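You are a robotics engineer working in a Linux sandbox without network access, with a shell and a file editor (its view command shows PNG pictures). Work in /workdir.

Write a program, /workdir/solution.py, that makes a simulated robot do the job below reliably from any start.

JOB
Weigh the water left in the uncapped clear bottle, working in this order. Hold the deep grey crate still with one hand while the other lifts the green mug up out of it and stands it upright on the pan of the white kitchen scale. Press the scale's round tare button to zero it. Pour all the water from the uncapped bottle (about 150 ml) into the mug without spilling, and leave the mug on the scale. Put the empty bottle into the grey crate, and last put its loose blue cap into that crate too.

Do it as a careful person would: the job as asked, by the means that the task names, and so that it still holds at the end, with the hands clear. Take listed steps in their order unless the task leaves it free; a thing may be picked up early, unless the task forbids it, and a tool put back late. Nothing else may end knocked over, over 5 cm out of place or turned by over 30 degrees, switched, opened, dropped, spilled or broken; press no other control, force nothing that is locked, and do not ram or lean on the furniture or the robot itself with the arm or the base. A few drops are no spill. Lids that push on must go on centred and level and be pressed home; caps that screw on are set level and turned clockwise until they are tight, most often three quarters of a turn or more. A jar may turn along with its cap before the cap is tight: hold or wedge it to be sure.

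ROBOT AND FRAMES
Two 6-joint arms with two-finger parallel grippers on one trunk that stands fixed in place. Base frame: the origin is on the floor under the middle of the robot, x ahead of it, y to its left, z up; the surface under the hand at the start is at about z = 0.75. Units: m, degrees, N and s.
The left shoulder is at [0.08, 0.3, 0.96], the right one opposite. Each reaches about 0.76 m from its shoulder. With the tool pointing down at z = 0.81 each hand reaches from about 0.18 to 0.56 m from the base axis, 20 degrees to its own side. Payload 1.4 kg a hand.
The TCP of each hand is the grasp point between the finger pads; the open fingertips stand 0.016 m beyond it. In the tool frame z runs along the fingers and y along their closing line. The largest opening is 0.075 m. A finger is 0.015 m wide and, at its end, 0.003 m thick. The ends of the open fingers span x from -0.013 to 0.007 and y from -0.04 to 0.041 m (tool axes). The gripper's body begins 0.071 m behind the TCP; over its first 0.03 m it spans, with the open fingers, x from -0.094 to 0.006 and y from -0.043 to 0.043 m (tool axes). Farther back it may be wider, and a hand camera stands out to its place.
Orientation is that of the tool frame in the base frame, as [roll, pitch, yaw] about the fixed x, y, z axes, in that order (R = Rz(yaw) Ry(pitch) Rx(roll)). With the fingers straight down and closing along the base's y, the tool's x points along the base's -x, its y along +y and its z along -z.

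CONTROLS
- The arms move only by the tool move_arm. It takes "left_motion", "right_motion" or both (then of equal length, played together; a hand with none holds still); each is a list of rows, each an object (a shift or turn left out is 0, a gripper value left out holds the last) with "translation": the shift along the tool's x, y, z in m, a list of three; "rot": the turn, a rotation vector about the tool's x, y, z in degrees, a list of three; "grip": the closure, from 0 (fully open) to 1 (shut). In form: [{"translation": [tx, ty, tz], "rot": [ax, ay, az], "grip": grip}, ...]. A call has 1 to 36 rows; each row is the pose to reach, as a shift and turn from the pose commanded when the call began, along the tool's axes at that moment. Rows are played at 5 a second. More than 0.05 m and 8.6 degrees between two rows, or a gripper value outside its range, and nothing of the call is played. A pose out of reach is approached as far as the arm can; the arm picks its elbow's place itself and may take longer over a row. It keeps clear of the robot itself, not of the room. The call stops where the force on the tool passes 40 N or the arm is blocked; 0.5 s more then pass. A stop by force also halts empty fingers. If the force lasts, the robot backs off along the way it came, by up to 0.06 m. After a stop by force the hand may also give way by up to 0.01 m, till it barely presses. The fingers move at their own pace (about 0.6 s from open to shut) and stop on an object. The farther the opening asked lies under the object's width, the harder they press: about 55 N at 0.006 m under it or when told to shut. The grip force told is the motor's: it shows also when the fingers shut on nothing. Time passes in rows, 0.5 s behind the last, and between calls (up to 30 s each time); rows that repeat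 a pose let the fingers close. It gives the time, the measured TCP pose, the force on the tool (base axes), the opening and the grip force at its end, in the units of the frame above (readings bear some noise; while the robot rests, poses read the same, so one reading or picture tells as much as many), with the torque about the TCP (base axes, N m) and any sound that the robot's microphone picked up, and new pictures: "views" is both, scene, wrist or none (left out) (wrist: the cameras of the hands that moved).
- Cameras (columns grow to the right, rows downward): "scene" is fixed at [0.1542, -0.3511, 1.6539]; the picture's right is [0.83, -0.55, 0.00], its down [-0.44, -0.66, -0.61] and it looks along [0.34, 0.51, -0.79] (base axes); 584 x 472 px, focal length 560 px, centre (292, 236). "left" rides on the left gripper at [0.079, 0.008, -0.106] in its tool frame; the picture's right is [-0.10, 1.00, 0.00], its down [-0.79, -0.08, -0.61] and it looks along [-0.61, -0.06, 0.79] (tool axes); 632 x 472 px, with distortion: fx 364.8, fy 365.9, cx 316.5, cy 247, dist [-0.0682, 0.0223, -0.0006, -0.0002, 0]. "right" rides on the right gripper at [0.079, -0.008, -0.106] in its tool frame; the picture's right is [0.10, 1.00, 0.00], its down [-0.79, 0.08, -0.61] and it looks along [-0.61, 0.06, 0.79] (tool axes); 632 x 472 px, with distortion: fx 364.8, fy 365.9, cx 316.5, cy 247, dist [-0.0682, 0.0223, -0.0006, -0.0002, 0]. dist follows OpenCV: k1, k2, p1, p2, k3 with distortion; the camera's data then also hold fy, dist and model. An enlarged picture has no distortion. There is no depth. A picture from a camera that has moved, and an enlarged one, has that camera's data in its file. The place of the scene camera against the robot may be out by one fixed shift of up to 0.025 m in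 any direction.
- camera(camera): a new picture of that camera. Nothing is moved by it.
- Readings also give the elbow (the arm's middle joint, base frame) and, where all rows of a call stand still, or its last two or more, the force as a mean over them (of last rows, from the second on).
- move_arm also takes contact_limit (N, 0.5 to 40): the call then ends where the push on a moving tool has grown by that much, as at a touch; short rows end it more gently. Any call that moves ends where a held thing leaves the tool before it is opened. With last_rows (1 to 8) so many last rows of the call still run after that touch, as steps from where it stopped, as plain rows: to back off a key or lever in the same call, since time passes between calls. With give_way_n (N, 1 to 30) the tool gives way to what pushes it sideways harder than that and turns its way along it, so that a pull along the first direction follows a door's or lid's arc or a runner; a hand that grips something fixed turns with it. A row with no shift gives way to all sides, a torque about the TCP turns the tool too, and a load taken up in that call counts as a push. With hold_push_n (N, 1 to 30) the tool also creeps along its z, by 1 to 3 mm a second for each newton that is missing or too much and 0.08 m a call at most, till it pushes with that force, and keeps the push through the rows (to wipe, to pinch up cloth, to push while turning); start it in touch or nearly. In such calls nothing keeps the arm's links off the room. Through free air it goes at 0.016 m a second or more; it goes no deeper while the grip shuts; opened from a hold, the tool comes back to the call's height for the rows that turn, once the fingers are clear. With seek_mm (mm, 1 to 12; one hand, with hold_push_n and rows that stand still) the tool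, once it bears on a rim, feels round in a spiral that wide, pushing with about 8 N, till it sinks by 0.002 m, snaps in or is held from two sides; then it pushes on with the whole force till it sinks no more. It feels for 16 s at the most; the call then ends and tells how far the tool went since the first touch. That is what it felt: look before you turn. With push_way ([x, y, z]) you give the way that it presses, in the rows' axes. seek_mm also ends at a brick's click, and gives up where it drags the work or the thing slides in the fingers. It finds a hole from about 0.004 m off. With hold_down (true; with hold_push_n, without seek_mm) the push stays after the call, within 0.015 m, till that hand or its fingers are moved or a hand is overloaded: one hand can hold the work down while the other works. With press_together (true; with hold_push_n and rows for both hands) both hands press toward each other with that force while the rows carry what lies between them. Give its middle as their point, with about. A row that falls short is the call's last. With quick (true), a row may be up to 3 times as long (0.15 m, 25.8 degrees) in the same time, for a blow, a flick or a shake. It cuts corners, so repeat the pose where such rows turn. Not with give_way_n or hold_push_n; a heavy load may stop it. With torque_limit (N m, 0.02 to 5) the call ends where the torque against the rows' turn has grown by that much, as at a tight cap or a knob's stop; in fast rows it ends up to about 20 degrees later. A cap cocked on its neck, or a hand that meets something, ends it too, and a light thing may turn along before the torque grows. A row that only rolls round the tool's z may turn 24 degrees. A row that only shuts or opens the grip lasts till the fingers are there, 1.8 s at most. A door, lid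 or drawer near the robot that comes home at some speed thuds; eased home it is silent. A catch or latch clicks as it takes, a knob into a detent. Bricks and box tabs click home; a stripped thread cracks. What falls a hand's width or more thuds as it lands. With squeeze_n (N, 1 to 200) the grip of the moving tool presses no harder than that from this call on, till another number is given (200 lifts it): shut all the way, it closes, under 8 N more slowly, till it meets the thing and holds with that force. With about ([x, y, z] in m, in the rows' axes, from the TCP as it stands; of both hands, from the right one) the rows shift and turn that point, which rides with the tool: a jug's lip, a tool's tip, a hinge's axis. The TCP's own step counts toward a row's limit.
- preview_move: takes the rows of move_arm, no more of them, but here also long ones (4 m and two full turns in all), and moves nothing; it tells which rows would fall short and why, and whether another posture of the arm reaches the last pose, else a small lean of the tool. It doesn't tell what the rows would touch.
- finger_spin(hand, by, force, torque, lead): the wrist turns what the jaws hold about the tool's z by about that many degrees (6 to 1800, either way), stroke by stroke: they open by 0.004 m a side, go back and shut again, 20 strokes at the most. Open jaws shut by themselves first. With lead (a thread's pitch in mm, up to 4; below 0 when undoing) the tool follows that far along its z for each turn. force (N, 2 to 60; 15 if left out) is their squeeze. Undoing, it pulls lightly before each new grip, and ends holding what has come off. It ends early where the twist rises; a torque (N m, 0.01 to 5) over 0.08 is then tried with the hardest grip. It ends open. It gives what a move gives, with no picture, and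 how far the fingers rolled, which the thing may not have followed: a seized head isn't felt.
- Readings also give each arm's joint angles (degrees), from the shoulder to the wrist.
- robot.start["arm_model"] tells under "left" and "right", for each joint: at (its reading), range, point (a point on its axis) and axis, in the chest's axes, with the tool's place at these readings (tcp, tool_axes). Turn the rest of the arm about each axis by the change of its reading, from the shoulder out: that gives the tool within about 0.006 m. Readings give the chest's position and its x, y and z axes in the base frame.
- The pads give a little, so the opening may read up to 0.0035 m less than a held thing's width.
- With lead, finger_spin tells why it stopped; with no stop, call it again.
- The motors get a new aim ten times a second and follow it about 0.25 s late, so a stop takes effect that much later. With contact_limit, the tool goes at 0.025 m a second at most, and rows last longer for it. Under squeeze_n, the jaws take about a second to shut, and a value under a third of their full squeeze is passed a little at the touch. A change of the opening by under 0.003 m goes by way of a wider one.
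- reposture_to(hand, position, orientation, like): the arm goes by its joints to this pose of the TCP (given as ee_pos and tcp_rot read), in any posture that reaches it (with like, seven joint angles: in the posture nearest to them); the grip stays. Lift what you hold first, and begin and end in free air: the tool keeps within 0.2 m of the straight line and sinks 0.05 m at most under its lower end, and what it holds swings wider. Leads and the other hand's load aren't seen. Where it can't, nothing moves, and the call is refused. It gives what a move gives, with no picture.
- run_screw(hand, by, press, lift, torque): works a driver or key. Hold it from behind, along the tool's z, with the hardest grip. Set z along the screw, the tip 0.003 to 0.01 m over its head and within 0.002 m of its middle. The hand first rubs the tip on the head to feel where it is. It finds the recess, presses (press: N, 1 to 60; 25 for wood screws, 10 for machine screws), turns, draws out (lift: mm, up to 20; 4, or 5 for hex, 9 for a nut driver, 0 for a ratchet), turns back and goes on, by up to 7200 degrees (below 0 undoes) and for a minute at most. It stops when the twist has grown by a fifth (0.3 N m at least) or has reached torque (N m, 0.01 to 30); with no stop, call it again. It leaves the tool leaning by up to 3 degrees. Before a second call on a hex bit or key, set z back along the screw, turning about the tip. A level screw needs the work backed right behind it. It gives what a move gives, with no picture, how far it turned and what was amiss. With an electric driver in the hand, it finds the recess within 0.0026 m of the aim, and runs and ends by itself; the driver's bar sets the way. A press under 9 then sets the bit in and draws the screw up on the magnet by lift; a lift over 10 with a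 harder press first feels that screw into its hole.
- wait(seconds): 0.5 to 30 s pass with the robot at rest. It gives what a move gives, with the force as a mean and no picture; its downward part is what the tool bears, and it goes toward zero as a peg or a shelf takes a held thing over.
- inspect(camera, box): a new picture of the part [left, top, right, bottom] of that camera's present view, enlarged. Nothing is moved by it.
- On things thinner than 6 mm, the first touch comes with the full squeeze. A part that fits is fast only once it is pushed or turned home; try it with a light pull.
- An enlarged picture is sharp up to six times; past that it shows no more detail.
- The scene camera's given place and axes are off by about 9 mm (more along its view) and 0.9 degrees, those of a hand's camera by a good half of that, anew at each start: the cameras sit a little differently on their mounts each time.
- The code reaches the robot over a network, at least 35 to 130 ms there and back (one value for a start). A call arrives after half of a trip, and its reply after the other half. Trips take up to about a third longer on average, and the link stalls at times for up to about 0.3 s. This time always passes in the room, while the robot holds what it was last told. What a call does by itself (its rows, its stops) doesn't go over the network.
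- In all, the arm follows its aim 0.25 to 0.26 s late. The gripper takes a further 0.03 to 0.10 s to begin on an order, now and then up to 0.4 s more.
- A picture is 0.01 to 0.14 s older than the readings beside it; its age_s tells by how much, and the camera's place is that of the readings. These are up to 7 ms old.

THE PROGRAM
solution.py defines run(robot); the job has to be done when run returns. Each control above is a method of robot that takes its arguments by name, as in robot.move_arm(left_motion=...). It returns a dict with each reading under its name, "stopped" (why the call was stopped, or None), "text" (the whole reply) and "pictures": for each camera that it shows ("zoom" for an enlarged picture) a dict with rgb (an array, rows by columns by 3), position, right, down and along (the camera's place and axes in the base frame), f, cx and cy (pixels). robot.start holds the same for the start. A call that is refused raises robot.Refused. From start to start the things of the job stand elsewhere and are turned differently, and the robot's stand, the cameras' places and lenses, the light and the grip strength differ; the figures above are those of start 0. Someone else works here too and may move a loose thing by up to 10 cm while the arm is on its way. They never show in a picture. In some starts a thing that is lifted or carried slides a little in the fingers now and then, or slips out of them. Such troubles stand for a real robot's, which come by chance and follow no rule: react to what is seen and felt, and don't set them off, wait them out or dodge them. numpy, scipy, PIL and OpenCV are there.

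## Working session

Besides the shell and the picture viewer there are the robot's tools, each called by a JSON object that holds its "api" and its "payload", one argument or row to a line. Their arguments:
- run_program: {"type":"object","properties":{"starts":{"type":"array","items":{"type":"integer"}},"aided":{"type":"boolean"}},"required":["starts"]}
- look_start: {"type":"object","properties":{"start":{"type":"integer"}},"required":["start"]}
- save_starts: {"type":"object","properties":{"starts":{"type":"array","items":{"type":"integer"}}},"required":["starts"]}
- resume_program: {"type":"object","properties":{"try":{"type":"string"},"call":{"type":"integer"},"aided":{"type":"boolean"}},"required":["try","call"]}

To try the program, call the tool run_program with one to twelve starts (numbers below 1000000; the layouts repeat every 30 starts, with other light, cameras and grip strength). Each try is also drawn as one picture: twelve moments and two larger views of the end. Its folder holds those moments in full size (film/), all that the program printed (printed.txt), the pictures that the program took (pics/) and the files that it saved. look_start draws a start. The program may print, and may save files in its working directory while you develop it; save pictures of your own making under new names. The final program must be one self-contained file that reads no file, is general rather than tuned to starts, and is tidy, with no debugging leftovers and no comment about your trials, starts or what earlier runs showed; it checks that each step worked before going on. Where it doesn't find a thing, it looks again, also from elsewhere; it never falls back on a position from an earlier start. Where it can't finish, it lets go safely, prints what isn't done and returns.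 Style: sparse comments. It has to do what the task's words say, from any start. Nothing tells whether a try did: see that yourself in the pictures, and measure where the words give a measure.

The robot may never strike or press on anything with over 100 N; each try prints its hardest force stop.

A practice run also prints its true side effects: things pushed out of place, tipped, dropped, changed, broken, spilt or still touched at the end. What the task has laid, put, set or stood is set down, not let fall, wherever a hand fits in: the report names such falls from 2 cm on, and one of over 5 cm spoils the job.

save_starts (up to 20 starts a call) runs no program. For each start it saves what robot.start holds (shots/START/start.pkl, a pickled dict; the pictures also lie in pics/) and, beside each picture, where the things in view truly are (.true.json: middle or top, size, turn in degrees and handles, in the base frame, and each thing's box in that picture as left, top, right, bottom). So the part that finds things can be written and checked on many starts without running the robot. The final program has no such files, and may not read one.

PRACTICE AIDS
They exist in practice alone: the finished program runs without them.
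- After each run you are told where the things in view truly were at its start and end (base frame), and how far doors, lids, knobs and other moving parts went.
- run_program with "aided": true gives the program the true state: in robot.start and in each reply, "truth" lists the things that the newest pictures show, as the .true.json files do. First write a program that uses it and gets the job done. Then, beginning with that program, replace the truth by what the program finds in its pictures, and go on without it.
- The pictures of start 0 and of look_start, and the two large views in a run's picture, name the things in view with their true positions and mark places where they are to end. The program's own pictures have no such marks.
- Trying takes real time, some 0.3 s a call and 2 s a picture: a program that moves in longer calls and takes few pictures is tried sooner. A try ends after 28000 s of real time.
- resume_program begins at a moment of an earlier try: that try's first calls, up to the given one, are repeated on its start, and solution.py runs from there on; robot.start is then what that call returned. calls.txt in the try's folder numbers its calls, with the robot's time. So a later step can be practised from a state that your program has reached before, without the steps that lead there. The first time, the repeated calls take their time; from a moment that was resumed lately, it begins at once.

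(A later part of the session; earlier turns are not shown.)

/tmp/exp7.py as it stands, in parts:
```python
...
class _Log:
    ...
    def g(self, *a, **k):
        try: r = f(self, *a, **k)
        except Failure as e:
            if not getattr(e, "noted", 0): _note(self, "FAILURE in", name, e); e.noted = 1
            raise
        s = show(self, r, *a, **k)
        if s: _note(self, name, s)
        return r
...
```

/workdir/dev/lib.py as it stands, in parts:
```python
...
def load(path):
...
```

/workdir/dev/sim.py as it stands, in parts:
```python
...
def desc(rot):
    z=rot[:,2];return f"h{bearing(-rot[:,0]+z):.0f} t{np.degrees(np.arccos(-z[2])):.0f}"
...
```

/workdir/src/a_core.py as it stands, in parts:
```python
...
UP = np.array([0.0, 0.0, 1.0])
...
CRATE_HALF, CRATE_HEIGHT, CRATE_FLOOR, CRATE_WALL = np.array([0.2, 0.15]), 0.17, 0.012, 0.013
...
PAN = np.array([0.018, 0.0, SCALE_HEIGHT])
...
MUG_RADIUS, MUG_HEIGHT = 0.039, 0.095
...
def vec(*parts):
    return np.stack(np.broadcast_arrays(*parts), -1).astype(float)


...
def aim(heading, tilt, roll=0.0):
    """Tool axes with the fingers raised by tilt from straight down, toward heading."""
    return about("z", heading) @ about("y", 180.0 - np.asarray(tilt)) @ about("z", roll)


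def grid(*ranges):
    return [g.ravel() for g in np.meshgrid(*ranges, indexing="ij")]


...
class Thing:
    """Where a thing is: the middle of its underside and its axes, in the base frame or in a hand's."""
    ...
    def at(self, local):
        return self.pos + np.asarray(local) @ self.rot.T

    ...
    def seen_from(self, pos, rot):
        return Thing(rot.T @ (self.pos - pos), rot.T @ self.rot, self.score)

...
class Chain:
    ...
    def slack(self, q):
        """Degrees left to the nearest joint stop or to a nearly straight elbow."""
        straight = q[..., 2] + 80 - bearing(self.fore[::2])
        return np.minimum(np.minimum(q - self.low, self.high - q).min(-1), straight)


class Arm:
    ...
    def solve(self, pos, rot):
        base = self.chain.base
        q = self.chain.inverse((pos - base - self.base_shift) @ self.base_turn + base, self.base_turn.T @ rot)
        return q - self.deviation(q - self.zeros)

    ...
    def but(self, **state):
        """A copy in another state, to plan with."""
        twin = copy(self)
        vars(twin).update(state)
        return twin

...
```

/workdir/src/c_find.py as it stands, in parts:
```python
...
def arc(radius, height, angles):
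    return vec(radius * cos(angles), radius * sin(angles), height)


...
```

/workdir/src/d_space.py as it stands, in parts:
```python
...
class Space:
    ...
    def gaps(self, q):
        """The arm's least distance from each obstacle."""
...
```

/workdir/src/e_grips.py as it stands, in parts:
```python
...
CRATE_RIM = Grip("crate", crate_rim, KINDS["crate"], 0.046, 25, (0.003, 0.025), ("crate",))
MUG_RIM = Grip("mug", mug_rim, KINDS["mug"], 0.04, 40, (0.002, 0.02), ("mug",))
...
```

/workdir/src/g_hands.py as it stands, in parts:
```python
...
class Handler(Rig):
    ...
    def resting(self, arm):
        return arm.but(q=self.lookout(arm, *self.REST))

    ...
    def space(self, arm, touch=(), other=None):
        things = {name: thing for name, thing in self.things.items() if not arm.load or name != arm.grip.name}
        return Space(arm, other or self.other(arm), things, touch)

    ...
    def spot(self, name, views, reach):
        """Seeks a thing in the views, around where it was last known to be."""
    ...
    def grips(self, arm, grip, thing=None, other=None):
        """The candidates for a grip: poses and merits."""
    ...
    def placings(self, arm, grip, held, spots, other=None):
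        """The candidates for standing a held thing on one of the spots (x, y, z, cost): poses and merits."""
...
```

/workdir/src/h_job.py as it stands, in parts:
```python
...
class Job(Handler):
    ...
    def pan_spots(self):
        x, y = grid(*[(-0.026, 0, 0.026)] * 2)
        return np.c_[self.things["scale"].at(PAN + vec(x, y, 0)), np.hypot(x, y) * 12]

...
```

```bash
cd /workdir && cat src/f_rig.py src/g_hands.py
```

```text
# ---------------------------------------------------------------- moving

class Rig:
    """Moves the arms along paths of motor angles, making up for the friction and softness of the joints."""
    FRICTION = np.array([0.18, 0.45, 0.35, 0.3, 0.32, 0.25])

    def __init__(self, robot):
        self.robot = robot
        self.arms = self.left, self.right = Arm("left", robot.start), Arm("right", robot.start)

    def call(self, control, **options):
        self.reply = getattr(self.robot, control)(**options)
        for arm in self.arms:
            arm.read(self.reply)
        return self.reply

    def timed(self, paths, speed):
        """The paths resampled to rows that start and end gently."""
        lengths = {}
        for arm, path in paths.items():
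            pos, rot = arm.pose(path)
            steps = np.maximum(norm(np.diff(pos, axis=0)) / 0.022, norm(turn_of(transposed(rot[:-1]) @ rot[1:])) / 4.2)
            lengths[arm] = np.r_[0, np.cumsum(steps + 1e-9)]
        count = int(max(length[-1] for length in lengths.values()) / speed) + 2
        share = 0.5 - 0.5 * cos(180 * np.arange(1, count + 1) / count)
        return {arm: np.array([np.interp(share * lengths[arm][-1], lengths[arm], joint) for joint in path.T]).T
                for arm, path in paths.items()}

    def play(self, paths, speed=1.0, **options):
        """Follows the paths together and tells why the move was stopped, if it was."""
        commands = {}
        for arm, steps in self.timed(paths, speed).items():
            commands[arm] = []
            for before, q in zip([paths[arm][0], *steps], steps):
                arm.lead = np.clip(arm.lead + 4 * (q - before), -self.FRICTION, self.FRICTION)
                commands[arm].append(np.clip(q + arm.lead + arm.trim, arm.chain.low + 1, arm.chain.high - 1))
            commands[arm].append(commands[arm][-1])
        for first in range(0, len(steps) + 1, 36):
            for arm, angles in commands.items():
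                origin = Thing(*arm.chain.pose(arm.command))
                pos, rot = arm.chain.pose(np.array(angles[first:first + 36]))
                options[arm.name + "_motion"] = [{"translation": shift.tolist(), "rot": spin.tolist()}
                                                 for shift, spin in zip(origin.local(pos), turn_of(origin.rot.T @ rot))]
                arm.command = angles[first:first + 36][-1]
            reply = self.call("move_arm", **options)
            stop = reply["stopped"] or next((reply[key] for key in reply if "out of reach" in key), None)
            if stop:
                for arm in paths:
                    arm.halt()
                    arm.berth = 0.012 if "other arm" in stop else arm.berth
                return stop
        return None

    def follow(self, paths, speed=1.0):
        """Follows paths through free air."""
        stop = self.play(paths, speed)
        if stop:
            raise Failure(f"a move was stopped: {stop}")
        for arm, path in paths.items():
            arm.trim = np.clip(arm.trim + 0.3 * (path[-1] - arm.q), -3, 3)

    def line(self, arm, pos, rot=None):
        start, axes = arm.pose(arm.q)
        s = np.linspace(0, 1, 13)[:, None]
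        spin = np.zeros(3) if rot is None else turn_of(rot @ axes.T)
        path = arm.solve(start + s * (pos - start), turn(s * spin) @ axes)
        return path + (1 - s) * (arm.q - path[0])

    def settle(self, arm, pos, rot, within=0.0015):
        goal = arm.solve(pos, rot)
        for _ in range(4):
            now, axes = arm.pose(arm.q)
            if norm(now - pos) < within and norm(turn_of(axes.T @ rot)) < 1:
                return
            arm.trim = np.clip(arm.trim + 0.7 * (goal - arm.q), -3, 3)
            self.play({arm: np.array([arm.q, goal])})

    def fingers(self, arm, width, force=200):
        row = {"grip": float(np.clip(1 - width / OPENING, 0, 1))}
        for _ in range(3):
            if not self.call("move_arm", **{arm.name + "_motion": [row] * 3}, squeeze_n=force)["stopped"]:
                return
            arm.halt()
        raise Failure(f"the fingers of the {arm.name} hand are blocked")

    def look(self, arm):
        return View(self.robot.camera(camera=arm.name)["pictures"][arm.name], arm)

    def zoom(self, arm, points):
        """An enlarged picture round the points, or None if they are out of the camera's view."""
        view = View(self.robot.start["pictures"][arm.name], arm)
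        pixels = view.project(points)
        low, high = pixels.min(0).astype(int), pixels.max(0).astype(int)
        if low.min() < 0 or (high >= view.rgb.shape[1::-1]).any():
            return None
        return View(self.robot.inspect(camera=arm.name, box=[*low.tolist(), *high.tolist()])["pictures"]["zoom"], arm)


# ---------------------------------------------------------------- handling things

class Handler(Rig):
    """Keeps track of where the things stand, and looks at, picks up and sets down one of them."""
    # Poses of the left hand, mirrored for the right: x, y, z, heading, tilt, roll.
    SURVEY = [(0.41, 0.36, 1.04, -55, 33, 0), (0.34, 0.28, 1.04, 0, 15, 0), (0.23, 0.27, 1.05, -35, 27, -45),
              (0.22, 0.24, 1.04, -15, 18, -10), (0.48, 0.21, 1.06, -35, 25, -75), (0.37, 0.20, 1.05, 35, 25, 75),
              (0.41, 0.15, 1.05, -50, 28, 75), (0.25, 0.16, 1.12, -30, 30, -5), (0.32, 0.11, 1.04, 30, 28, 0),
              (0.37, 0.08, 1.04, -15, 25, -5)]
    REST = (0.28, 0.33, 1.06, -30, 22, 0)

    def __init__(self, robot):
        super().__init__(robot)
        self.things, self.dropped = {}, set()
        self.label, self.gripped = None, None

    def lookout(self, arm, x, y, z, heading, tilt, roll):
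        return arm.solve(vec(x, y * arm.side, z), aim(heading * arm.side, tilt, roll * arm.side))

    def resting(self, arm):
        return arm.but(q=self.lookout(arm, *self.REST))

    def other(self, arm):
        return self.right if arm.side > 0 else self.left

    def space(self, arm, touch=(), other=None):
        things = {name: thing for name, thing in self.things.items() if not arm.load or name != arm.grip.name}
        return Space(arm, other or self.other(arm), things, touch)

    def travel(self, arm, goal):
        if abs(goal - arm.q).max() > 1.5:
            self.follow({arm: self.space(arm).route(goal)}, 0.8 if arm.load else 1.0)

    def rest(self, arm):
        self.travel(arm, self.resting(arm).q)

    def slide(self, arm, pos, rot=None, speed=0.5):
        self.follow({arm: self.line(arm, pos, rot)}, speed)

    def rise(self, arm):
        """Takes a low hand straight up."""
        pos, rot = arm.pose(arm.q)
        if pos[2] < TABLE + 0.25:
            top = vec(pos[0], pos[1], TABLE + 0.28)
            self.play({arm: self.line(arm, top, arm.within_wrist(top, rot))}, 0.7)

    def ease(self, arm):
        """Turns single joints a little, so long as that takes the arm out of a tight spot."""
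        for _ in range(3):
            tries = arm.q + 2 * np.r_[np.zeros((1, 6)), np.eye(6), -np.eye(6)]
            best = norm(np.minimum(self.space(arm).gaps(tries).T - 0.02, 0)).argmin()
            if best:
                self.play({arm: tries[[0, best]]}, 0.5)

    def survey(self):
        views = []
        for poses in zip(self.SURVEY[::-1], self.SURVEY):
            self.follow({arm: np.linspace(arm.q, self.lookout(arm, *pose), 13) for arm, pose in zip(self.arms, poses)})
            views += [self.look(arm) for arm in self.arms]
        return views

    def lift(self, pos):
        """How far a thing that stands at pos has to rise to be free."""
        return UP * np.where(inside(self.things["crate"], pos), CRATE_HEIGHT + 0.01, 0.05)[..., None]

    def floor(self, pos):
        """The height of the surface that a small thing stands on at pos."""
        on_scale = to_rectangle(self.things["scale"].local(pos), SCALE_HALF) < 0
        return TABLE + SCALE_HEIGHT * on_scale + CRATE_FLOOR * inside(self.things["crate"], pos)

    def spot(self, name, views, reach):
        """Seeks a thing in the views, around where it was last known to be."""
        kind = KINDS[name]
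        found = search(kind, views, self.things[name], reach, self.floor if kind.radius else lambda pos: TABLE)
        if name == "mug":
            found.rot = handle_yaw(found, views)
        if found.score > kind.least:
            self.things[name] = found
        return found.score > kind.least

    def confirm(self, arm, name, kind=None):
        """Whether the hand's camera shows a thing close to where it should be."""
        kind, view, thing = kind or KINDS[name], self.look(arm), self.things[name]
        if name == "crate":
            return norm(search(kind, [view], thing, 0.11, lambda pos: TABLE).pos - thing.pos) < 0.015
        found = nearby(kind, view, thing)
        if found.score > 0.8 * kind.least:
            self.things[name] = found
        return found.score > 0.8 * kind.least

    def viewpoints(self, arm, name, other=None):
        """Motor angles from which the arm's camera shows a thing, the best first, each from another side."""
        target, space = self.things[name].at(KINDS[name].pivot), self.space(arm, other=other)
        distances = KINDS[name].distance + np.array([0, 0.07, 0.14])
        heading, tilt, roll, distance = grid(np.arange(-90, 91, 15), np.arange(0, 41, 10), (-60, 0, 60), distances)
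        rot = aim(heading, tilt, roll)
        eye = target - distance[:, None] * (rot @ vec(-sin(19), 0, cos(19)))
        pos, side, steepness = eye - rot @ arm.camera.pos, bearing(eye - target), unit(eye - target)[:, 2]
        merit = space.merit([pos], rot) + steepness - distance - norm(pos - arm.pose()[0])
        merit -= 2 * ~space.in_sight(eye, target, name)
        merit[pos[:, 2] < TABLE + 0.26] = -np.inf
        for _ in range(4):
            best = merit.argmax()
            if merit[best] > -np.inf:
                yield arm.solve(pos[best], rot[best])
            merit[abs(wrap(side - side[best])) < 30] = -np.inf

    def find(self, arm, name, reach=0.13):
        """Looks at a thing from above, from ever other sides, till two views agree on it."""
        self.rise(arm)
        views = []
        for q in self.viewpoints(arm, name):
            self.travel(arm, q)
            views.append(self.look(arm))
            if len(views) > 1 and self.spot(name, views, reach):
                return
        raise Failure(f"the {name} is not to be seen")

    def grips(self, arm, grip, thing=None, other=None):
        """The candidates for a grip: poses and merits."""
        thing = thing or self.things[grip.name]
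        offset, rot, cost = grip.candidates(thing)
        pos, back = thing.pos + offset, grip.back(rot)
        space = self.space(arm.but(width=grip.opening), grip.touch, other)
        space.things[grip.name] = thing
        top = pos + (self.lift(thing.pos) if grip.name in LOAD_BALLS else back)
        axes = np.array([rot, rot, rot, arm.within_wrist(top, rot)])
        return pos, rot, space.merit([pos, pos + back / 2, pos + back, top], axes) - cost

    def choose(self, arm, grip, onward):
        """The best grip, given the merit of what follows from it."""
        pos, rot, merit = self.grips(arm, grip)
        best, most = None, -np.inf
        for i in np.argsort(-merit):
            if merit[i] + 1 <= most:
                break
            total = merit[i] + onward(pos[i], rot[i])
            if total > most:
                best, most = i, total
        if best is None:
            raise Failure(f"the {arm.name} hand has no way to the {grip.name}")
        return pos[best], rot[best]

    def approach(self, arm, grip, onward):
        """Brings the hand to the start of its way in, with the thing in fresh view, and tells the pose of the grip."""
        self.fingers(arm, grip.opening)
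        watcher, steady = self.other(arm) if grip is CRATE_RIM else arm, False
        for _ in range(4):
            pos, rot = self.choose(arm, grip, onward)
            before = self.things[grip.name].pos
            self.travel(arm, arm.solve(pos + grip.back(rot), rot))
            if self.confirm(watcher, grip.name, grip.close_up) or steady:
                arm.grip = grip
                return pos + self.things[grip.name].pos - before, rot
            self.find(watcher, grip.name)
            if watcher is not arm:
                self.rest(watcher)
            steady = norm(self.things[grip.name].pos - before) < 0.006
        raise Failure(f"the {grip.name} does not stay in one place")

    def take(self, arm, grip, onward):
        """Closes the fingers on a thing and tells where it is in the hand."""
        pos, rot = self.approach(arm, grip, onward)
        self.settle(arm, pos + grip.back(rot), rot, 0.0025)
        self.slide(arm, pos, rot, 0.4)
        self.settle(arm, pos, rot)
        held = self.things[grip.name].seen_from(*arm.pose())
        self.fingers(arm, 0, grip.force)
        if not grip.widths[0] < arm.width < grip.widths[1]:
            raise Failure(f"the fingers missed the {grip.name}")
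        return held

    def pick(self, arm, grip, onward):
        """Takes and lifts a thing; onward gives the merit of what follows for a place of it in the hand."""
        held = self.take(arm, grip, lambda pos, rot: onward(self.things[grip.name].seen_from(pos, rot)))
        if grip is BOTTLE_BODY:
            self.label, self.gripped = imprint(self.look(arm), held.carried_to(*arm.pose())), held
        arm.load = held
        pos, rot = arm.pose(arm.q)
        top = pos + self.lift(self.things.pop(grip.name).pos)
        self.slide(arm, top, arm.within_wrist(top, rot))
        self.check_load(arm)

    def check_load(self, arm):
        """Makes sure that the fingers still hold their thing, and tells whether its place in them is known."""
        if arm.width < EMPTY:
            raise Failure(f"the {arm.grip.name} has slipped out")
        if arm.grip is BOTTLE_BODY:
            held = track(self.label, self.look(arm), self.gripped, arm.load)
            if held.score < self.label.least:
                return False
            arm.load = held
        return True

    def let_go(self, arm):
        """Opens the fingers and backs out of the grip."""
        if arm.grip:
            grip, (pos, rot) = arm.grip, arm.pose(arm.q)
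            if arm.load:
                thing = arm.load.carried_to(pos, rot)
                self.things[grip.name] = Thing(vec(*thing.pos[:2], self.floor(thing.pos)), about("z", thing.yaw))
                self.dropped = self.dropped | {grip.name} if arm.width < EMPTY else self.dropped - {grip.name}
            arm.grip = arm.load = None
            self.fingers(arm, grip.opening)
            self.play({arm: self.line(arm, pos + grip.back(rot))}, 0.5)

    def placings(self, arm, grip, held, spots, other=None):
        """The candidates for standing a held thing on one of the spots (x, y, z, cost): poses and merits."""
        index, yaw = grid(np.arange(len(spots)), np.arange(0, 360, 10))
        rot = about("z", yaw) @ held.rot.T
        pos = spots[index, :3] - rot @ held.pos
        space = self.space(arm.but(width=grip.opening, grip=grip, load=held), grip.touch, other)
        top = pos + self.lift(spots[index, :3])
        merit = space.merit([pos + UP * 0.03, top], np.array([rot, arm.within_wrist(top, rot)]))
        space.arm.load = None
        return pos, rot, merit + space.merit([pos, pos + grip.back(rot)], rot) - 1 - spots[index, 3]

    def press_down(self, arm, pos, rot, lag):
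        """Lowers the hand to pos and, if need be, past it, till it lags behind its aim by that much."""
        self.slide(arm, pos + UP * 0.015, rot, 0.4)
        self.settle(arm, pos + UP * 0.015, rot, 0.002)
        steps = pos + UP * np.arange(0.015, -0.03, -0.004)[:, None]
        for above, below in zip(steps, steps[1:]):
            stop = self.play({arm: arm.solve(np.array([above, below]), rot)})
            if stop or arm.pose(arm.q)[0][2] - below[2] > lag + max(below[2] - pos[2], 0):
                return
        raise Failure(f"the {arm.name} hand meets nothing where it should")

    def put(self, arm, spots):
        grip = arm.grip
        for _ in range(3):
            held = arm.load
            pos, rot, merit = self.placings(arm, grip, held, spots)
            best = merit.argmax()
            if merit[best] == -np.inf:
                raise Failure(f"there is no room to set the {grip.name} down")
            place = held.carried_to(pos[best], rot[best])
            top = pos[best] + self.lift(place.pos)
            self.travel(arm, arm.solve(top, arm.within_wrist(top, rot[best])))
            self.check_load(arm)
            if norm(arm.load.pos - held.pos) < 0.008:
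                break
        rot = place.rot @ arm.load.rot.T
        self.press_down(arm, place.pos - rot @ arm.load.pos, rot, 0.004)
        self.play({arm: self.line(arm, arm.pose(arm.q)[0] + UP * 0.001)})
        self.let_go(arm)
        if not self.confirm(arm, grip.name, grip.close_up):
            self.find(arm, grip.name)
```

```bash
cd /workdir && cat dev/t50.py; echo ------; cat dev/sim.py
```

```text
from dev.sim import *
for seed in map(int,sys.argv[1:]):
    j=Dry(17,seed);left,right=j.arms;crate=j.things['crate'];mug=j.things['mug'];scale=j.things['scale']
    left.q=j.resting(left).q
    x,y,hd,tl,sd=grid((-.026,0,.026),(-.026,0,.026),np.arange(-70,41,5),np.arange(20,51,2.5),(-90,90))
    foot=scale.at(PAN+vec(x,y,0));rot=aim(hd,tl);pos=foot+arc(MUG_RADIUS-.004,MUG_HEIGHT-.012,hd+sd)
    q=left.solve(pos,rot);q2=left.solve(pos+UP*.05,rot);ok=np.minimum(left.chain.slack(q),left.chain.slack(q2))>3;x,y,hd,tl,sd,q=[a[ok] for a in(x,y,hd,tl,sd,q)]
    res=[]
    for wall,spare,tilt,skew in product((0,1),(0,.01,.025),(60,68,73,77,80,83),(0,-8,8)):
        along=.02+.011*np.tan(np.radians(tilt))+spare
        local=vec(along*wall,along*(1-wall),CRATE_HEIGHT-.005)-[*(CRATE_HALF-CRATE_WALL/2),0]
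        p=crate.at(local);r=aim(crate.yaw+90*(1-wall)+skew,float(tilt))
        m=j.space(right.but(width=.046),('crate',)).merit([p[None],p[None]+UP*.06],r[None])[0]
        if m==-np.inf: continue
        h=right.but(q=right.solve(p,r),width=CRATE_WALL)
        sp=j.space(left.but(width=.04),('mug',),h);g=sp.gaps(q);names=list(sp.distances(p[None]))+['guard']
        v=g.min(0);i=v.argmax()
        res.append((v[i],skew,f'wall{wall} spare{spare} tilt{tilt} skew{skew} m{m:.1f} | x{x[i]} y{y[i]} h{hd[i]} t{tl[i]} s{sd[i]} slack{left.chain.slack(q[i]):.0f} '+' '.join(f'{n}{a*1000:.0f}' for n,a in zip(names,g[:,i]) if a<.02)))
    res.sort(reverse=True);print(seed,[r for r in res if r[1]==0][0][2],'\n   ',res[0][2],flush=True)
------
# kinematic stand-in for the robot: checks the planning offline with true places
from dev.off import *
def desc(rot):
    z=rot[:,2];return f"h{bearing(-rot[:,0]+z):.0f} t{np.degrees(np.arccos(-z[2])):.0f}"
WID={'crate':.012,'mug':.004,'cap':.031}
imprint=lambda *a:None
Job.pick.__globals__['imprint']=imprint
class Dry(Job):
    verbose=True
    def __init__(s,n,seed=None,shift={}):
        class Rb: pass
        rb=Rb();rb.start=pickle.load(open(f'shots/{n}/start.pkl','rb'));super().__init__(rb);T=[]
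        for f in glob.glob(f'shots/{n}/pics/*.true.json'): T+=json.load(open(f))['things']
        s.things=true_things({'truth':T});s.notes=[];s.rows=0;s.minroom=1
        if 'mug' not in s.things: s.things['mug']=Thing(s.things['crate'].at([-.029,-.03,.012]),about('z',180.))
        if 'cap' not in s.things: s.things['cap']=Thing(s.things['scale'].at([.13,-.12,0]),np.eye(3))
        for k,v in shift.items(): s.things[k].pos=s.things[k].pos+v
        if seed is not None:
            X=sorted(glob.glob('runs/0*/x.pkl'));x=pickle.load(open(X[(seed*7+n)%len(X)],'rb'));rng=np.random.default_rng(seed+n)
            for a,e in zip(s.arms,x.reshape(2,-1)): a.set_errors(e*a.SPREAD)
            for t in s.things.values(): t.pos=t.pos+vec(*rng.normal(size=2)*.002,0)
        for a,p in zip(s.arms,(s.SURVEY[0],s.SURVEY[-1])): a.q=s.lookout(a,*p)
    def play(s,paths,speed=1,**o):
        s.rows+=len(list(s.timed(paths,speed).values())[0])+4
        for a,p in paths.items():
            if a.chain.slack(p).min()<0: s.notes.append(f'LIMIT {a.name} {a.chain.slack(p).min():.1f}')
            a.q=p[-1]
    def fingers(s,arm,w,force=200): arm.width=w if w or force==200 else s.gw
    def take(s,arm,grip,onward):
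        s.gw=np.mean(grip.widths);return super().take(arm,grip,onward)
    def choose(s,arm,grip,onward):
        t=time.time();p,r=super().choose(arm,grip,onward)
        s.notes.append(f"{arm.name[0]}:{grip.candidates.__name__} {desc(r)} m{s.space(arm,grip.touch).merit([p[None]],r[None])[0]:.1f}");return p,r
    def call(s,*a,**k): pass
    def best_tipping(s,*a):
        r=super().best_tipping(*a)
        if s.right.load: s.notes.append(f'pour h{r[1]} m{r[0]:.2f}')
        return r
    def confirm(s,*a): return True
    def find(s,*a,**k): pass
    def look(s,arm): pass
    def check_load(s,arm): return True
    def read_display(s,arm):
        s.notes.append(f'vp{len(list(s.viewpoints(arm,"scale")))}');s.rest(arm);return 0
    def press_down(s,arm,pos,rot,lag):
        s.slide(arm,pos,rot)
        if arm.load:
            sp=s.space(arm.but(load=None),('floor',));g=dict(zip(sp.distances(pos[None]),sp.gaps(arm.q)));k=min(g,key=g.get)
            s.notes.append(f"put {np.round(arm.load.carried_to(pos,rot).pos[:2],2)} {desc(rot)} {k}{g[k]*1000:.0f}")
    def withdraw(s,arm):
        if s.left.load and arm.grip is CRATE_RIM: s.notes.append('EARLY')
        super().withdraw(arm)
if __name__=='__main__':
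    steps=(sys.argv[1] if sys.argv[1]!='all' else 'stand_mug,tare,pour,weigh,stow_bottle,stow_cap').split(',')
    for n in map(int,sys.argv[3:]):
        j=Dry(n,int(sys.argv[2]));t=time.time();c=j.things['crate'].pos[:2]
        try:
            for st in steps: getattr(j,st)()
        except Failure as e: j.notes.append('FAIL '+str(e))
        print(n,c,f'{time.time()-t:.0f}s rows{j.rows}',' | '.join(j.notes))
```

```bash
cd /workdir && cat dev/off.py | head -30; ls shots; for s in 1 2 3 4 5 6; do python -m dev.sim stand_mug $s 17; done
```

```text
import sys,time,warnings
from dev.lib import *
warnings.simplefilter('ignore')
for _f in sorted(glob.glob('/workdir/src/[a-y]*.py')): exec(compile(open(_f).read(),_f,'exec'))
def replay(run):
    L=load(run);s=L[0][2];arms=[Arm(h,s) for h in('left','right')];V=[];last=None
    for i,(n,k,r) in enumerate(L):
        if 't' in r and 'left_joint angles' in r:
            for a in arms: a.read(r)
        for c,p in (r.get('pictures') or {}).items():
            c2=k.get('camera') if c=='zoom' else c
            if c2!='scene':
                v=View(p,arms[c2=='right']);v.i=i;v.zoom=c=='zoom';v.reply=r;V.append(v)
    return L,arms,V
def fmt(x): return [np.round(k*Arm.SPREAD*([1]*9+[1000]*6+[1,1]),1) for k in x.reshape(2,-1)]
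def survey(run):
    L,arms,V=replay(run);V=[v for v in V if v.i>0]
    if not os.path.exists(run+'/x.pkl'): pickle.dump(calibrate(arms,V[:20]),open(run+'/x.pkl','wb'))
    x=pickle.load(open(run+'/x.pkl','rb'))
    for a,e in zip(arms,x.reshape(2,-1)): a.set_errors(e*a.SPREAD)
    for v in V: v.place()
    return L,arms,V
def true_things(r):
    T={}
    for t in r['truth']:
        if 'centre' in t: T[t['name']]=t
    o={}
    for k,n,dy in(('crate','spare crate',0),('scale','kitchen scale',90),('mug','mug',0),('bottle','water bottle',0),('cap','lid',0)):
        if n in T:
            t=T[n];o[k]=Thing(vec(*t['centre'][:2],t['foot_top_z'][0]),about('z',float(t['yaw']+dy)))
0
1
10
11
12
13
14
15
16
17
18
19
2
3
4
5
6
7
8
9
17 [0.5591 0.1777] 9s rows208 r:crate_rim h90 t60 m1.0 | l:mug_rim h-30 t40 m1.0 | EARLY | put [ 0.52 -0.11] h-20 t40 crate34
17 [0.5593 0.182 ] 8s rows205 r:crate_rim h90 t60 m1.0 | l:mug_rim h-40 t35 m1.0 | EARLY | put [ 0.52 -0.09] h-10 t35 crate28
17 [0.5593 0.1824] 8s rows213 r:crate_rim h0 t77 m1.0 | l:mug_rim h-40 t35 m1.0 | put [ 0.52 -0.08] h-0 t35 arm13
17 [0.5607 0.183 ] 9s rows214 r:crate_rim h0 t77 m1.0 | l:mug_rim h-40 t40 m1.0 | put [ 0.54 -0.08] h-0 t40 arm17
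17 [0.5572 0.1776] 6s rows213 r:crate_rim h0 t77 m1.0 | l:mug_rim h-30 t35 m1.0 | put [ 0.52 -0.09] h-0 t35 arm18
17 [0.5611 0.1804] 8s rows216 r:crate_rim h0 t77 m1.0 | l:mug_rim h-40 t35 m1.0 | put [ 0.52 -0.09] h-0 t35 arm11
```

```bash
cd /workdir && cat > dev/t51.py <<'EOF'
from dev.sim import *
for seed in map(int,sys.argv[1:]):
    j=Dry(17,seed);left,right=j.arms
    pos,rot,merit=j.grips(right,CRATE_RIM)
    sp,tl,wl=grid((0, 0.01, 0.025), (60, 68, 73, 77, 80), (0, 1))
    print('seed',seed)
    for i in np.argsort(-merit):
        if merit[i]==-np.inf: break
        holding = right.but(q=right.solve(pos[i], rot[i]), width=CRATE_WALL)
        on_pan = [Thing(spot[:3], j.things["mug"].rot) for spot in j.pan_spots()[::2]]
        placing = max(j.grips(left, MUG_RIM, mug, holding)[2].max() for mug in on_pan)
        p,r,m=j.grips(left, MUG_RIM, other=holding)
        if placing==-np.inf and i%2==0: continue
        best=-np.inf
        for k in np.argsort(-m)[:40]:
            if m[k]==-np.inf: break
            v=j.placings(left,MUG_RIM,j.things['mug'].seen_from(p[k],r[k]),j.pan_spots(),holding)[2].max()
            if v+m[k]>best: best,d=v+m[k],(desc(r[k]),round(m[k],2),round(v,2))
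        print(f' wall{wl[i]} spare{sp[i]} tilt{tl[i]} hold {merit[i]:.2f} pick {m.max():.2f} placing {placing:.2f} joint {best:.2f}',d if best>-np.inf else '')
    print(' best hold',merit.max(),flush=True)
EOF
(python -m dev.t51 1 3 > /tmp/a.txt &  python -m dev.t51 2 7 > /tmp/b.txt; wait); cat /tmp/a.txt /tmp/b.txt
```

```text
seed 1
 wall1 spare0.01 tilt60 hold 0.40 pick 1.00 placing -inf joint -inf 
 wall1 spare0.025 tilt60 hold 0.40 pick 1.00 placing -inf joint -inf 
 wall1 spare0.025 tilt68 hold 0.32 pick 1.00 placing -inf joint -inf 
 wall1 spare0.01 tilt68 hold 0.32 pick 1.00 placing -inf joint -inf 
 wall1 spare0.0 tilt60 hold 0.30 pick 1.00 placing -inf joint -inf 
 wall1 spare0.01 tilt73 hold 0.27 pick 1.00 placing -inf joint -inf 
 wall1 spare0.0 tilt68 hold 0.22 pick 1.00 placing -inf joint -inf 
 wall1 spare0.01 tilt77 hold 0.20 pick 1.00 placing -inf joint -inf 
 wall1 spare0.025 tilt73 hold 0.18 pick 1.00 placing -inf joint -inf 
 wall1 spare0.0 tilt73 hold 0.17 pick 1.00 placing -inf joint -inf 
 wall1 spare0.0 tilt77 hold 0.13 pick 1.00 placing -inf joint -inf 
 wall1 spare0.0 tilt80 hold -0.19 pick 1.00 placing -inf joint -inf 
 wall1 spare0.025 tilt77 hold -0.63 pick 1.00 placing -inf joint -inf 
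 wall1 spare0.01 tilt80 hold -0.90 pick 1.00 placing -inf joint -inf 
 best hold 0.4
seed 3
 wall1 spare0.01 tilt60 hold 0.40 pick 1.00 placing -inf joint -inf 
 wall1 spare0.025 tilt60 hold 0.40 pick 1.00 placing -inf joint -inf 
 wall1 spare0.025 tilt68 hold 0.32 pick 1.00 placing -inf joint -inf 
 wall1 spare0.01 tilt68 hold 0.32 pick 1.00 placing -inf joint -inf 
 wall1 spare0.0 tilt60 hold 0.30 pick 1.00 placing -inf joint -inf 
 wall1 spare0.01 tilt73 hold 0.27 pick 1.00 placing -inf joint -inf 
 wall1 spare0.0 tilt68 hold 0.22 pick 1.00 placing -inf joint -inf 
 wall1 spare0.01 tilt77 hold 0.20 pick 1.00 placing -inf joint -inf 
 wall1 spare0.025 tilt73 hold 0.18 pick 1.00 placing -inf joint -inf 
 wall1 spare0.0 tilt73 hold 0.17 pick 1.00 placing -inf joint -inf 
 wall1 spare0.0 tilt77 hold 0.13 pick 1.00 placing -1.64 joint -2.53 ('h-40 t35', np.float64(0.88), np.float64(-3.42))
 wall1 spare0.0 tilt80 hold -0.19 pick 1.00 placing -1.18 joint -2.57 ('h-40 t35', np.float64(0.88), np.float64(-3.45))
 wall1 spare0.025 tilt77 hold -0.63 pick 1.00 placing -inf joint -inf 
 wall1 spare0.01 tilt80 hold -0.90 pick 1.00 placing -1.68 joint -3.16 ('h-40 t35', np.float64(0.88), np.float64(-4.04))
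 best hold 0.4
seed 2
 wall1 spare0.01 tilt60 hold 0.40 pick 1.00 placing -inf joint -inf 
 wall1 spare0.025 tilt60 hold 0.40 pick 1.00 placing -inf joint -inf 
 wall1 spare0.025 tilt68 hold 0.32 pick 1.00 placing -inf joint -inf 
 wall1 spare0.01 tilt68 hold 0.32 pick 1.00 placing -inf joint -inf 
 wall1 spare0.0 tilt60 hold 0.30 pick 1.00 placing -inf joint -inf 
 wall1 spare0.01 tilt73 hold 0.27 pick 1.00 placing -inf joint -inf 
 wall1 spare0.0 tilt68 hold 0.22 pick 1.00 placing -inf joint -inf 
 wall1 spare0.01 tilt77 hold 0.20 pick 1.00 placing -inf joint -inf 
 wall1 spare0.025 tilt73 hold 0.18 pick 1.00 placing -inf joint -inf 
 wall1 spare0.0 tilt73 hold 0.17 pick 1.00 placing -inf joint -inf 
 wall1 spare0.0 tilt77 hold 0.13 pick 1.00 placing -inf joint -inf 
 wall1 spare0.0 tilt80 hold -0.19 pick 1.00 placing -2.14 joint -3.67 ('h-40 t35', np.float64(0.92), np.float64(-4.59))
 wall1 spare0.025 tilt77 hold -0.63 pick 1.00 placing -inf joint -inf 
 wall1 spare0.01 tilt80 hold -0.90 pick 1.00 placing -inf joint -inf 
 best hold 0.4
seed 7
 wall1 spare0.01 tilt60 hold 0.40 pick 1.00 placing -inf joint -inf 
 wall1 spare0.025 tilt60 hold 0.40 pick 1.00 placing -inf joint -inf 
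 wall1 spare0.025 tilt68 hold 0.32 pick 1.00 placing -inf joint -inf 
 wall1 spare0.01 tilt68 hold 0.32 pick 1.00 placing -inf joint -inf 
 wall1 spare0.0 tilt60 hold 0.30 pick 1.00 placing -inf joint -inf 
 wall1 spare0.01 tilt73 hold 0.27 pick 1.00 placing -inf joint -inf 
 wall1 spare0.0 tilt68 hold 0.22 pick 1.00 placing -inf joint -inf 
 wall1 spare0.01 tilt77 hold 0.20 pick 1.00 placing -inf joint -inf 
 wall1 spare0.025 tilt73 hold 0.18 pick 1.00 placing -inf joint -inf 
 wall1 spare0.0 tilt73 hold 0.17 pick 1.00 placing -inf joint -inf 
 wall1 spare0.0 tilt77 hold 0.13 pick 1.00 placing -inf joint -inf 
 wall1 spare0.0 tilt80 hold -0.19 pick 1.00 placing -1.44 joint -2.73 ('h-40 t35', np.float64(0.8), np.float64(-3.53))
 wall1 spare0.025 tilt77 hold -0.63 pick 1.00 placing -inf joint -inf 
 wall1 spare0.01 tilt80 hold -0.90 pick 1.00 placing -inf joint -inf 
 best hold 0.4
```

```bash
cd /workdir && cat > dev/t52.py <<'EOF'
from dev.sim import *
for n in map(int,sys.argv[1:]):
    j=Dry(n,1);left,right=j.arms
    c=j.things['crate'];m=j.things['mug'];s=j.things['scale']
    p,r,v=j.grips(right,MUG_RIM,other=j.resting(left))
    k=v.argmax()
    print(n,np.round(c.pos[:2],3),round(c.yaw),np.round(m.pos[:2],3),round(m.yaw),np.round(s.pos[:2],3),round(s.yaw),desc(r[k]),round(v[k],2),flush=True)
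EOF
python -m dev.t52 $(seq 0 19); grep -h -A8 -i "truly" runs/017_start21/printed.txt | head -30; ls runs/017_start21
```

```text
0 [0.511 0.282] 0 [0.483 0.251] 180 [ 0.481 -0.013] 0 h-90 t5 -inf
1 [0.51  0.279] 0 [0.485 0.252] 180 [ 0.479 -0.015] 0 h-90 t5 -inf
2 [0.514 0.275] 0 [0.48 0.25] 180 [ 0.481 -0.011] 0 h-90 t5 -inf
3 [0.509 0.23 ] 0 [0.478 0.2  ] 180 [ 0.483 -0.059] 0 h-90 t5 -inf
4 [0.512 0.275] 1 [0.486 0.248] -180 [ 0.48  -0.009] 0 h-90 t5 -inf
5 [0.469 0.283] 0 [0.435 0.253] 180 [ 0.425 -0.01 ] 0 h-90 t5 -inf
6 [0.51  0.181] 0 [0.48  0.148] 180 [ 0.479 -0.112] 0 h-90 t5 -inf
7 [0.507 0.227] 0 [0.476 0.2  ] 180 [ 0.477 -0.061] 0 h-90 t5 -inf
8 [0.464 0.229] -1 [0.435 0.199] 180 [ 0.427 -0.059] 0 h-90 t5 -inf
9 [0.508 0.179] 0 [0.481 0.15 ] 180 [ 0.478 -0.109] 0 h-90 t5 -inf
10 [0.56  0.283] 0 [0.53  0.249] 180 [ 0.532 -0.011] 0 h-90 t5 -inf
11 [0.51  0.232] 0 [0.484 0.198] 180 [ 0.481 -0.059] 0 h-90 t5 -inf
12 [0.464 0.174] 0 [0.434 0.151] 180 [ 0.432 -0.11 ] 0 h-90 t5 -inf
13 [0.511 0.278] 0 [0.48  0.252] 180 [ 0.477 -0.016] 0 h-90 t5 -inf
14 [0.507 0.278] 0 [0.482 0.252] 180 [ 0.481 -0.011] 0 h-90 t5 -inf
15 [0.509 0.231] 0 [0.485 0.199] 180 [ 0.482 -0.058] 0 h-90 t5 -inf
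16 [0.462 0.181] 0 [0.427 0.15 ] 180 [ 0.429 -0.113] 0 h-90 t5 -inf
17 [0.559 0.178] 0 [0.535 0.152] 180 [ 0.531 -0.112] 0 h-90 t5 -inf
18 [0.465 0.231] -1 [0.434 0.197] 180 [ 0.431 -0.061] 0 h-90 t5 -inf
19 [0.509 0.232] 0 [0.482 0.199] 180 [ 0.483 -0.059] 0 h-90 t5 -inf
calls.txt
film
film.png
pics
printed.txt
solution.py
```

```bash
cd /workdir && python - <<'EOF'
import json,glob
for f in sorted(glob.glob('shots/17/pics/*scene*.true.json')):
    d=json.load(open(f))
    for k,v in d.items():
        if k!='things': print(k,v)
    for t in d['things']: print(t)
EOF
cat runs/017_start21/printed.txt | head -30; tail -5 runs/017_start21/calls.txt
```

```text
time_s 0.0
{'name': 'spare crate', 'centre': [0.56, 0.18, 0.835], 'size': [0.4, 0.3, 0.17], 'yaw': 0.0, 'tilt': 0, 'foot_top_z': [0.75, 0.92], 'handles': [[0.365, 0.18, 0.905], [0.755, 0.18, 0.905]], 'box': [212, 161, 323, 281]}
{'name': 'mug', 'centre': [0.512, 0.15, 0.809], 'size': [0.116, 0.078, 0.095], 'yaw': 180.0, 'tilt': 0, 'foot_top_z': [0.762, 0.857], 'handles': [[0.458, 0.15, 0.817]], 'box': [270, 212, 293, 246]}
{'name': 'kitchen scale pan', 'top': [0.548, -0.11, 0.768], 'size': [0.146, 0.14], 'yaw': -90.0}
{'name': 'water bottle', 'centre': [0.427, -0.251, 0.856], 'size': [0.064, 0.064, 0.213], 'yaw': -87.0, 'tilt': 0, 'foot_top_z': [0.75, 0.963], 'box': [381, 242, 422, 286]}
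{'name': 'lid', 'centre': [0.66, -0.23, 0.756], 'size': [0.032, 0.032, 0.013], 'yaw': -90.0, 'tilt': 0, 'foot_top_z': [0.75, 0.763], 'box': [376, 220, 385, 228]}
{'name': 'kitchen scale', 'centre': [0.53, -0.11, 0.759], 'size': [0.17, 0.22, 0.018], 'yaw': -90.0, 'tilt': 0, 'foot_top_z': [0.75, 0.768], 'box': [326, 220, 374, 275]}
Done. The water in the mug weighs 155 g.
210 441.7 s move_arm
211 443.0 s move_arm
212 445.4 s move_arm
213 445.5 s camera
214 451.4 s move_arm
```

```bash
cd /workdir && (python -m dev.t50 1 2 > /tmp/a.txt & python -m dev.t50 7 8 > /tmp/b.txt; wait); cat /tmp/a.txt /tmp/b.txt
```

```text
1 wall1 spare0 tilt80 skew0 m0.7 | x-0.026 y0.026 h0 t37.5 s90 slack24 arm10 guard5 
    wall1 spare0 tilt80 skew-8 m0.6 | x-0.026 y0.026 h0 t40.0 s90 slack30 arm11 guard9
2 wall1 spare0 tilt80 skew0 m0.7 | x-0.026 y0.026 h-5 t35.0 s90 slack23 arm16 guard5 
    wall1 spare0 tilt80 skew-8 m0.6 | x-0.026 y0.026 h-10 t37.5 s90 slack31 arm17 guard9
7 wall1 spare0 tilt80 skew0 m0.7 | x0.0 y0.026 h-15 t40.0 s90 slack31 crate20 arm9 guard8 
    wall1 spare0 tilt77 skew8 m1.0 | x0.026 y0.026 h-15 t42.5 s90 slack24 crate19 arm16 guard13
8 wall1 spare0 tilt80 skew0 m0.7 | x-0.026 y0.026 h-10 t37.5 s90 slack29 arm13 guard6 
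    wall0 spare0 tilt80 skew-8 m0.8 | x0.026 y0.026 h-20 t45.0 s90 slack22 crate11 arm16 guard12
```

```bash
cd /workdir && cat > dev/t53.py <<'EOF'
from dev.sim import *
np.set_printoptions(linewidth=200)
for seed in map(int,sys.argv[1:]):
    j=Dry(17,seed);left,right=j.arms;crate=j.things['crate'];mug=j.things['mug'];scale=j.things['scale']
    left.q=j.resting(left).q
    H,T=np.arange(-25,21,5),np.arange(25,51,2.5)
    tl,hd=grid(T,H)
    foot=scale.at(PAN+vec(-.026,.026,0));rot=aim(hd,tl);pos=foot+arc(MUG_RADIUS-.004,MUG_HEIGHT-.012,hd+90)
    q=left.solve(pos,rot)
    for tilt,dz in ((80,.005),(80,.009),(82,.007)):
        along=.02+.011*np.tan(np.radians(tilt))
        p=crate.at(vec(along,0,CRATE_HEIGHT-dz)-[*(CRATE_HALF-CRATE_WALL/2),0]);r=aim(crate.yaw,float(tilt))
        m=j.space(right.but(width=.046),('crate',)).merit([p[None],p[None]+UP*.06],r[None])[0]
        h=right.but(q=right.solve(p,r),width=CRATE_WALL)
        sp=j.space(left.but(width=.04),('mug',),h);g=sp.gaps(q)
        print(seed,tilt,dz,round(m,2),'slack',right.chain.slack(h.q).round(1),h.q.round(0),H)
        v=np.where(left.chain.slack(q)>3,g.min(0)*1000,-99).reshape(len(T),-1).round().astype(int)
        for t,row in zip(T,v): print('  ',t,row)
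EOF
python -m dev.t53 1
```

```text
1 80 0.005 0.71 slack 37.2 [ 53.  34.  24. -36. -51.  13.] [-25 -20 -15 -10  -5   0   5  10  15  20]
   25.0 [-99 -99 -99 -99 -99 -99 -99 -99 -99 -99]
   27.5 [-99 -99 -99 -99 -99 -99 -99 -99 -99 -99]
   30.0 [-99 -99 -99 -99 -99 -99 -99 -99 -99 -99]
   32.5 [-31 -28 -18 -12  -4  -5 -99 -99 -99 -99]
   35.0 [-25 -23 -14  -8  -1   2  -2  -9 -99 -99]
   37.5 [-19 -17 -10  -4   3   5   2  -2 -12 -99]
   40.0 [-15 -16  -9   1   2   2   2   1  -5 -21]
   42.5 [-15 -15  -8  -2  -2  -2  -1   0  -2 -11]
   45.0 [-13 -13 -11  -9  -6  -5  -5  -3  -1  -7]
   47.5 [-19 -19 -19 -18 -15 -10  -8  -6  -4  -5]
   50.0 [-25 -27 -28 -27 -24 -18 -12 -10  -7  -7]
1 80 0.009 0.71 slack 37.2 [ 53.  35.  24. -37. -51.  13.] [-25 -20 -15 -10  -5   0   5  10  15  20]
   25.0 [-99 -99 -99 -99 -99 -99 -99 -99 -99 -99]
   27.5 [-99 -99 -99 -99 -99 -99 -99 -99 -99 -99]
   30.0 [-99 -99 -99 -99 -99 -99 -99 -99 -99 -99]
   32.5 [-35 -31 -19 -14  -6  -1 -99 -99 -99 -99]
   35.0 [-29 -26 -17 -11  -3   6   2  -5 -99 -99]
   37.5 [-23 -21 -12  -7   0   8   6   2  -8 -99]
   40.0 [-16 -16  -9  -3   4   5   5   5  -1 -18]
   42.5 [-17 -17 -10   1   2   2   2   3   2  -8]
   45.0 [-16 -15  -8  -5  -3  -2  -1   0   2  -3]
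   47.5 [-15 -15 -15 -14 -11  -6  -4  -3   0  -1]
   50.0 [-21 -23 -24 -23 -20 -14  -8  -6  -4  -3]
1 82 0.007 -inf slack 38.2 [ 51.  37.  22. -41. -50.  10.] [-25 -20 -15 -10  -5   0   5  10  15  20]
   25.0 [-99 -99 -99 -99 -99 -99 -99 -99 -99 -99]
   27.5 [-99 -99 -99 -99 -99 -99 -99 -99 -99 -99]
   30.0 [-99 -99 -99 -99 -99 -99 -99 -99 -99 -99]
   32.5 [-28 -28 -25 -16  -6   0 -99 -99 -99 -99]
   35.0 [-23 -23 -20 -13  -3   6   3  -3 -99 -99]
   37.5 [-22 -18 -15  -8   1   5   4   3  -5 -99]
   40.0 [-26 -16 -11  -5   3   3   3   3   1 -12]
   42.5 [-25 -15 -10  -4   0   0   1   1   2  -4]
   45.0 [-20 -12 -11  -9  -6  -3  -2  -1   0  -1]
   47.5 [-20 -19 -19 -17 -14  -9  -5  -3  -2  -2]
   50.0 [-26 -27 -27 -25 -21 -16 -10  -6  -4  -5]
```

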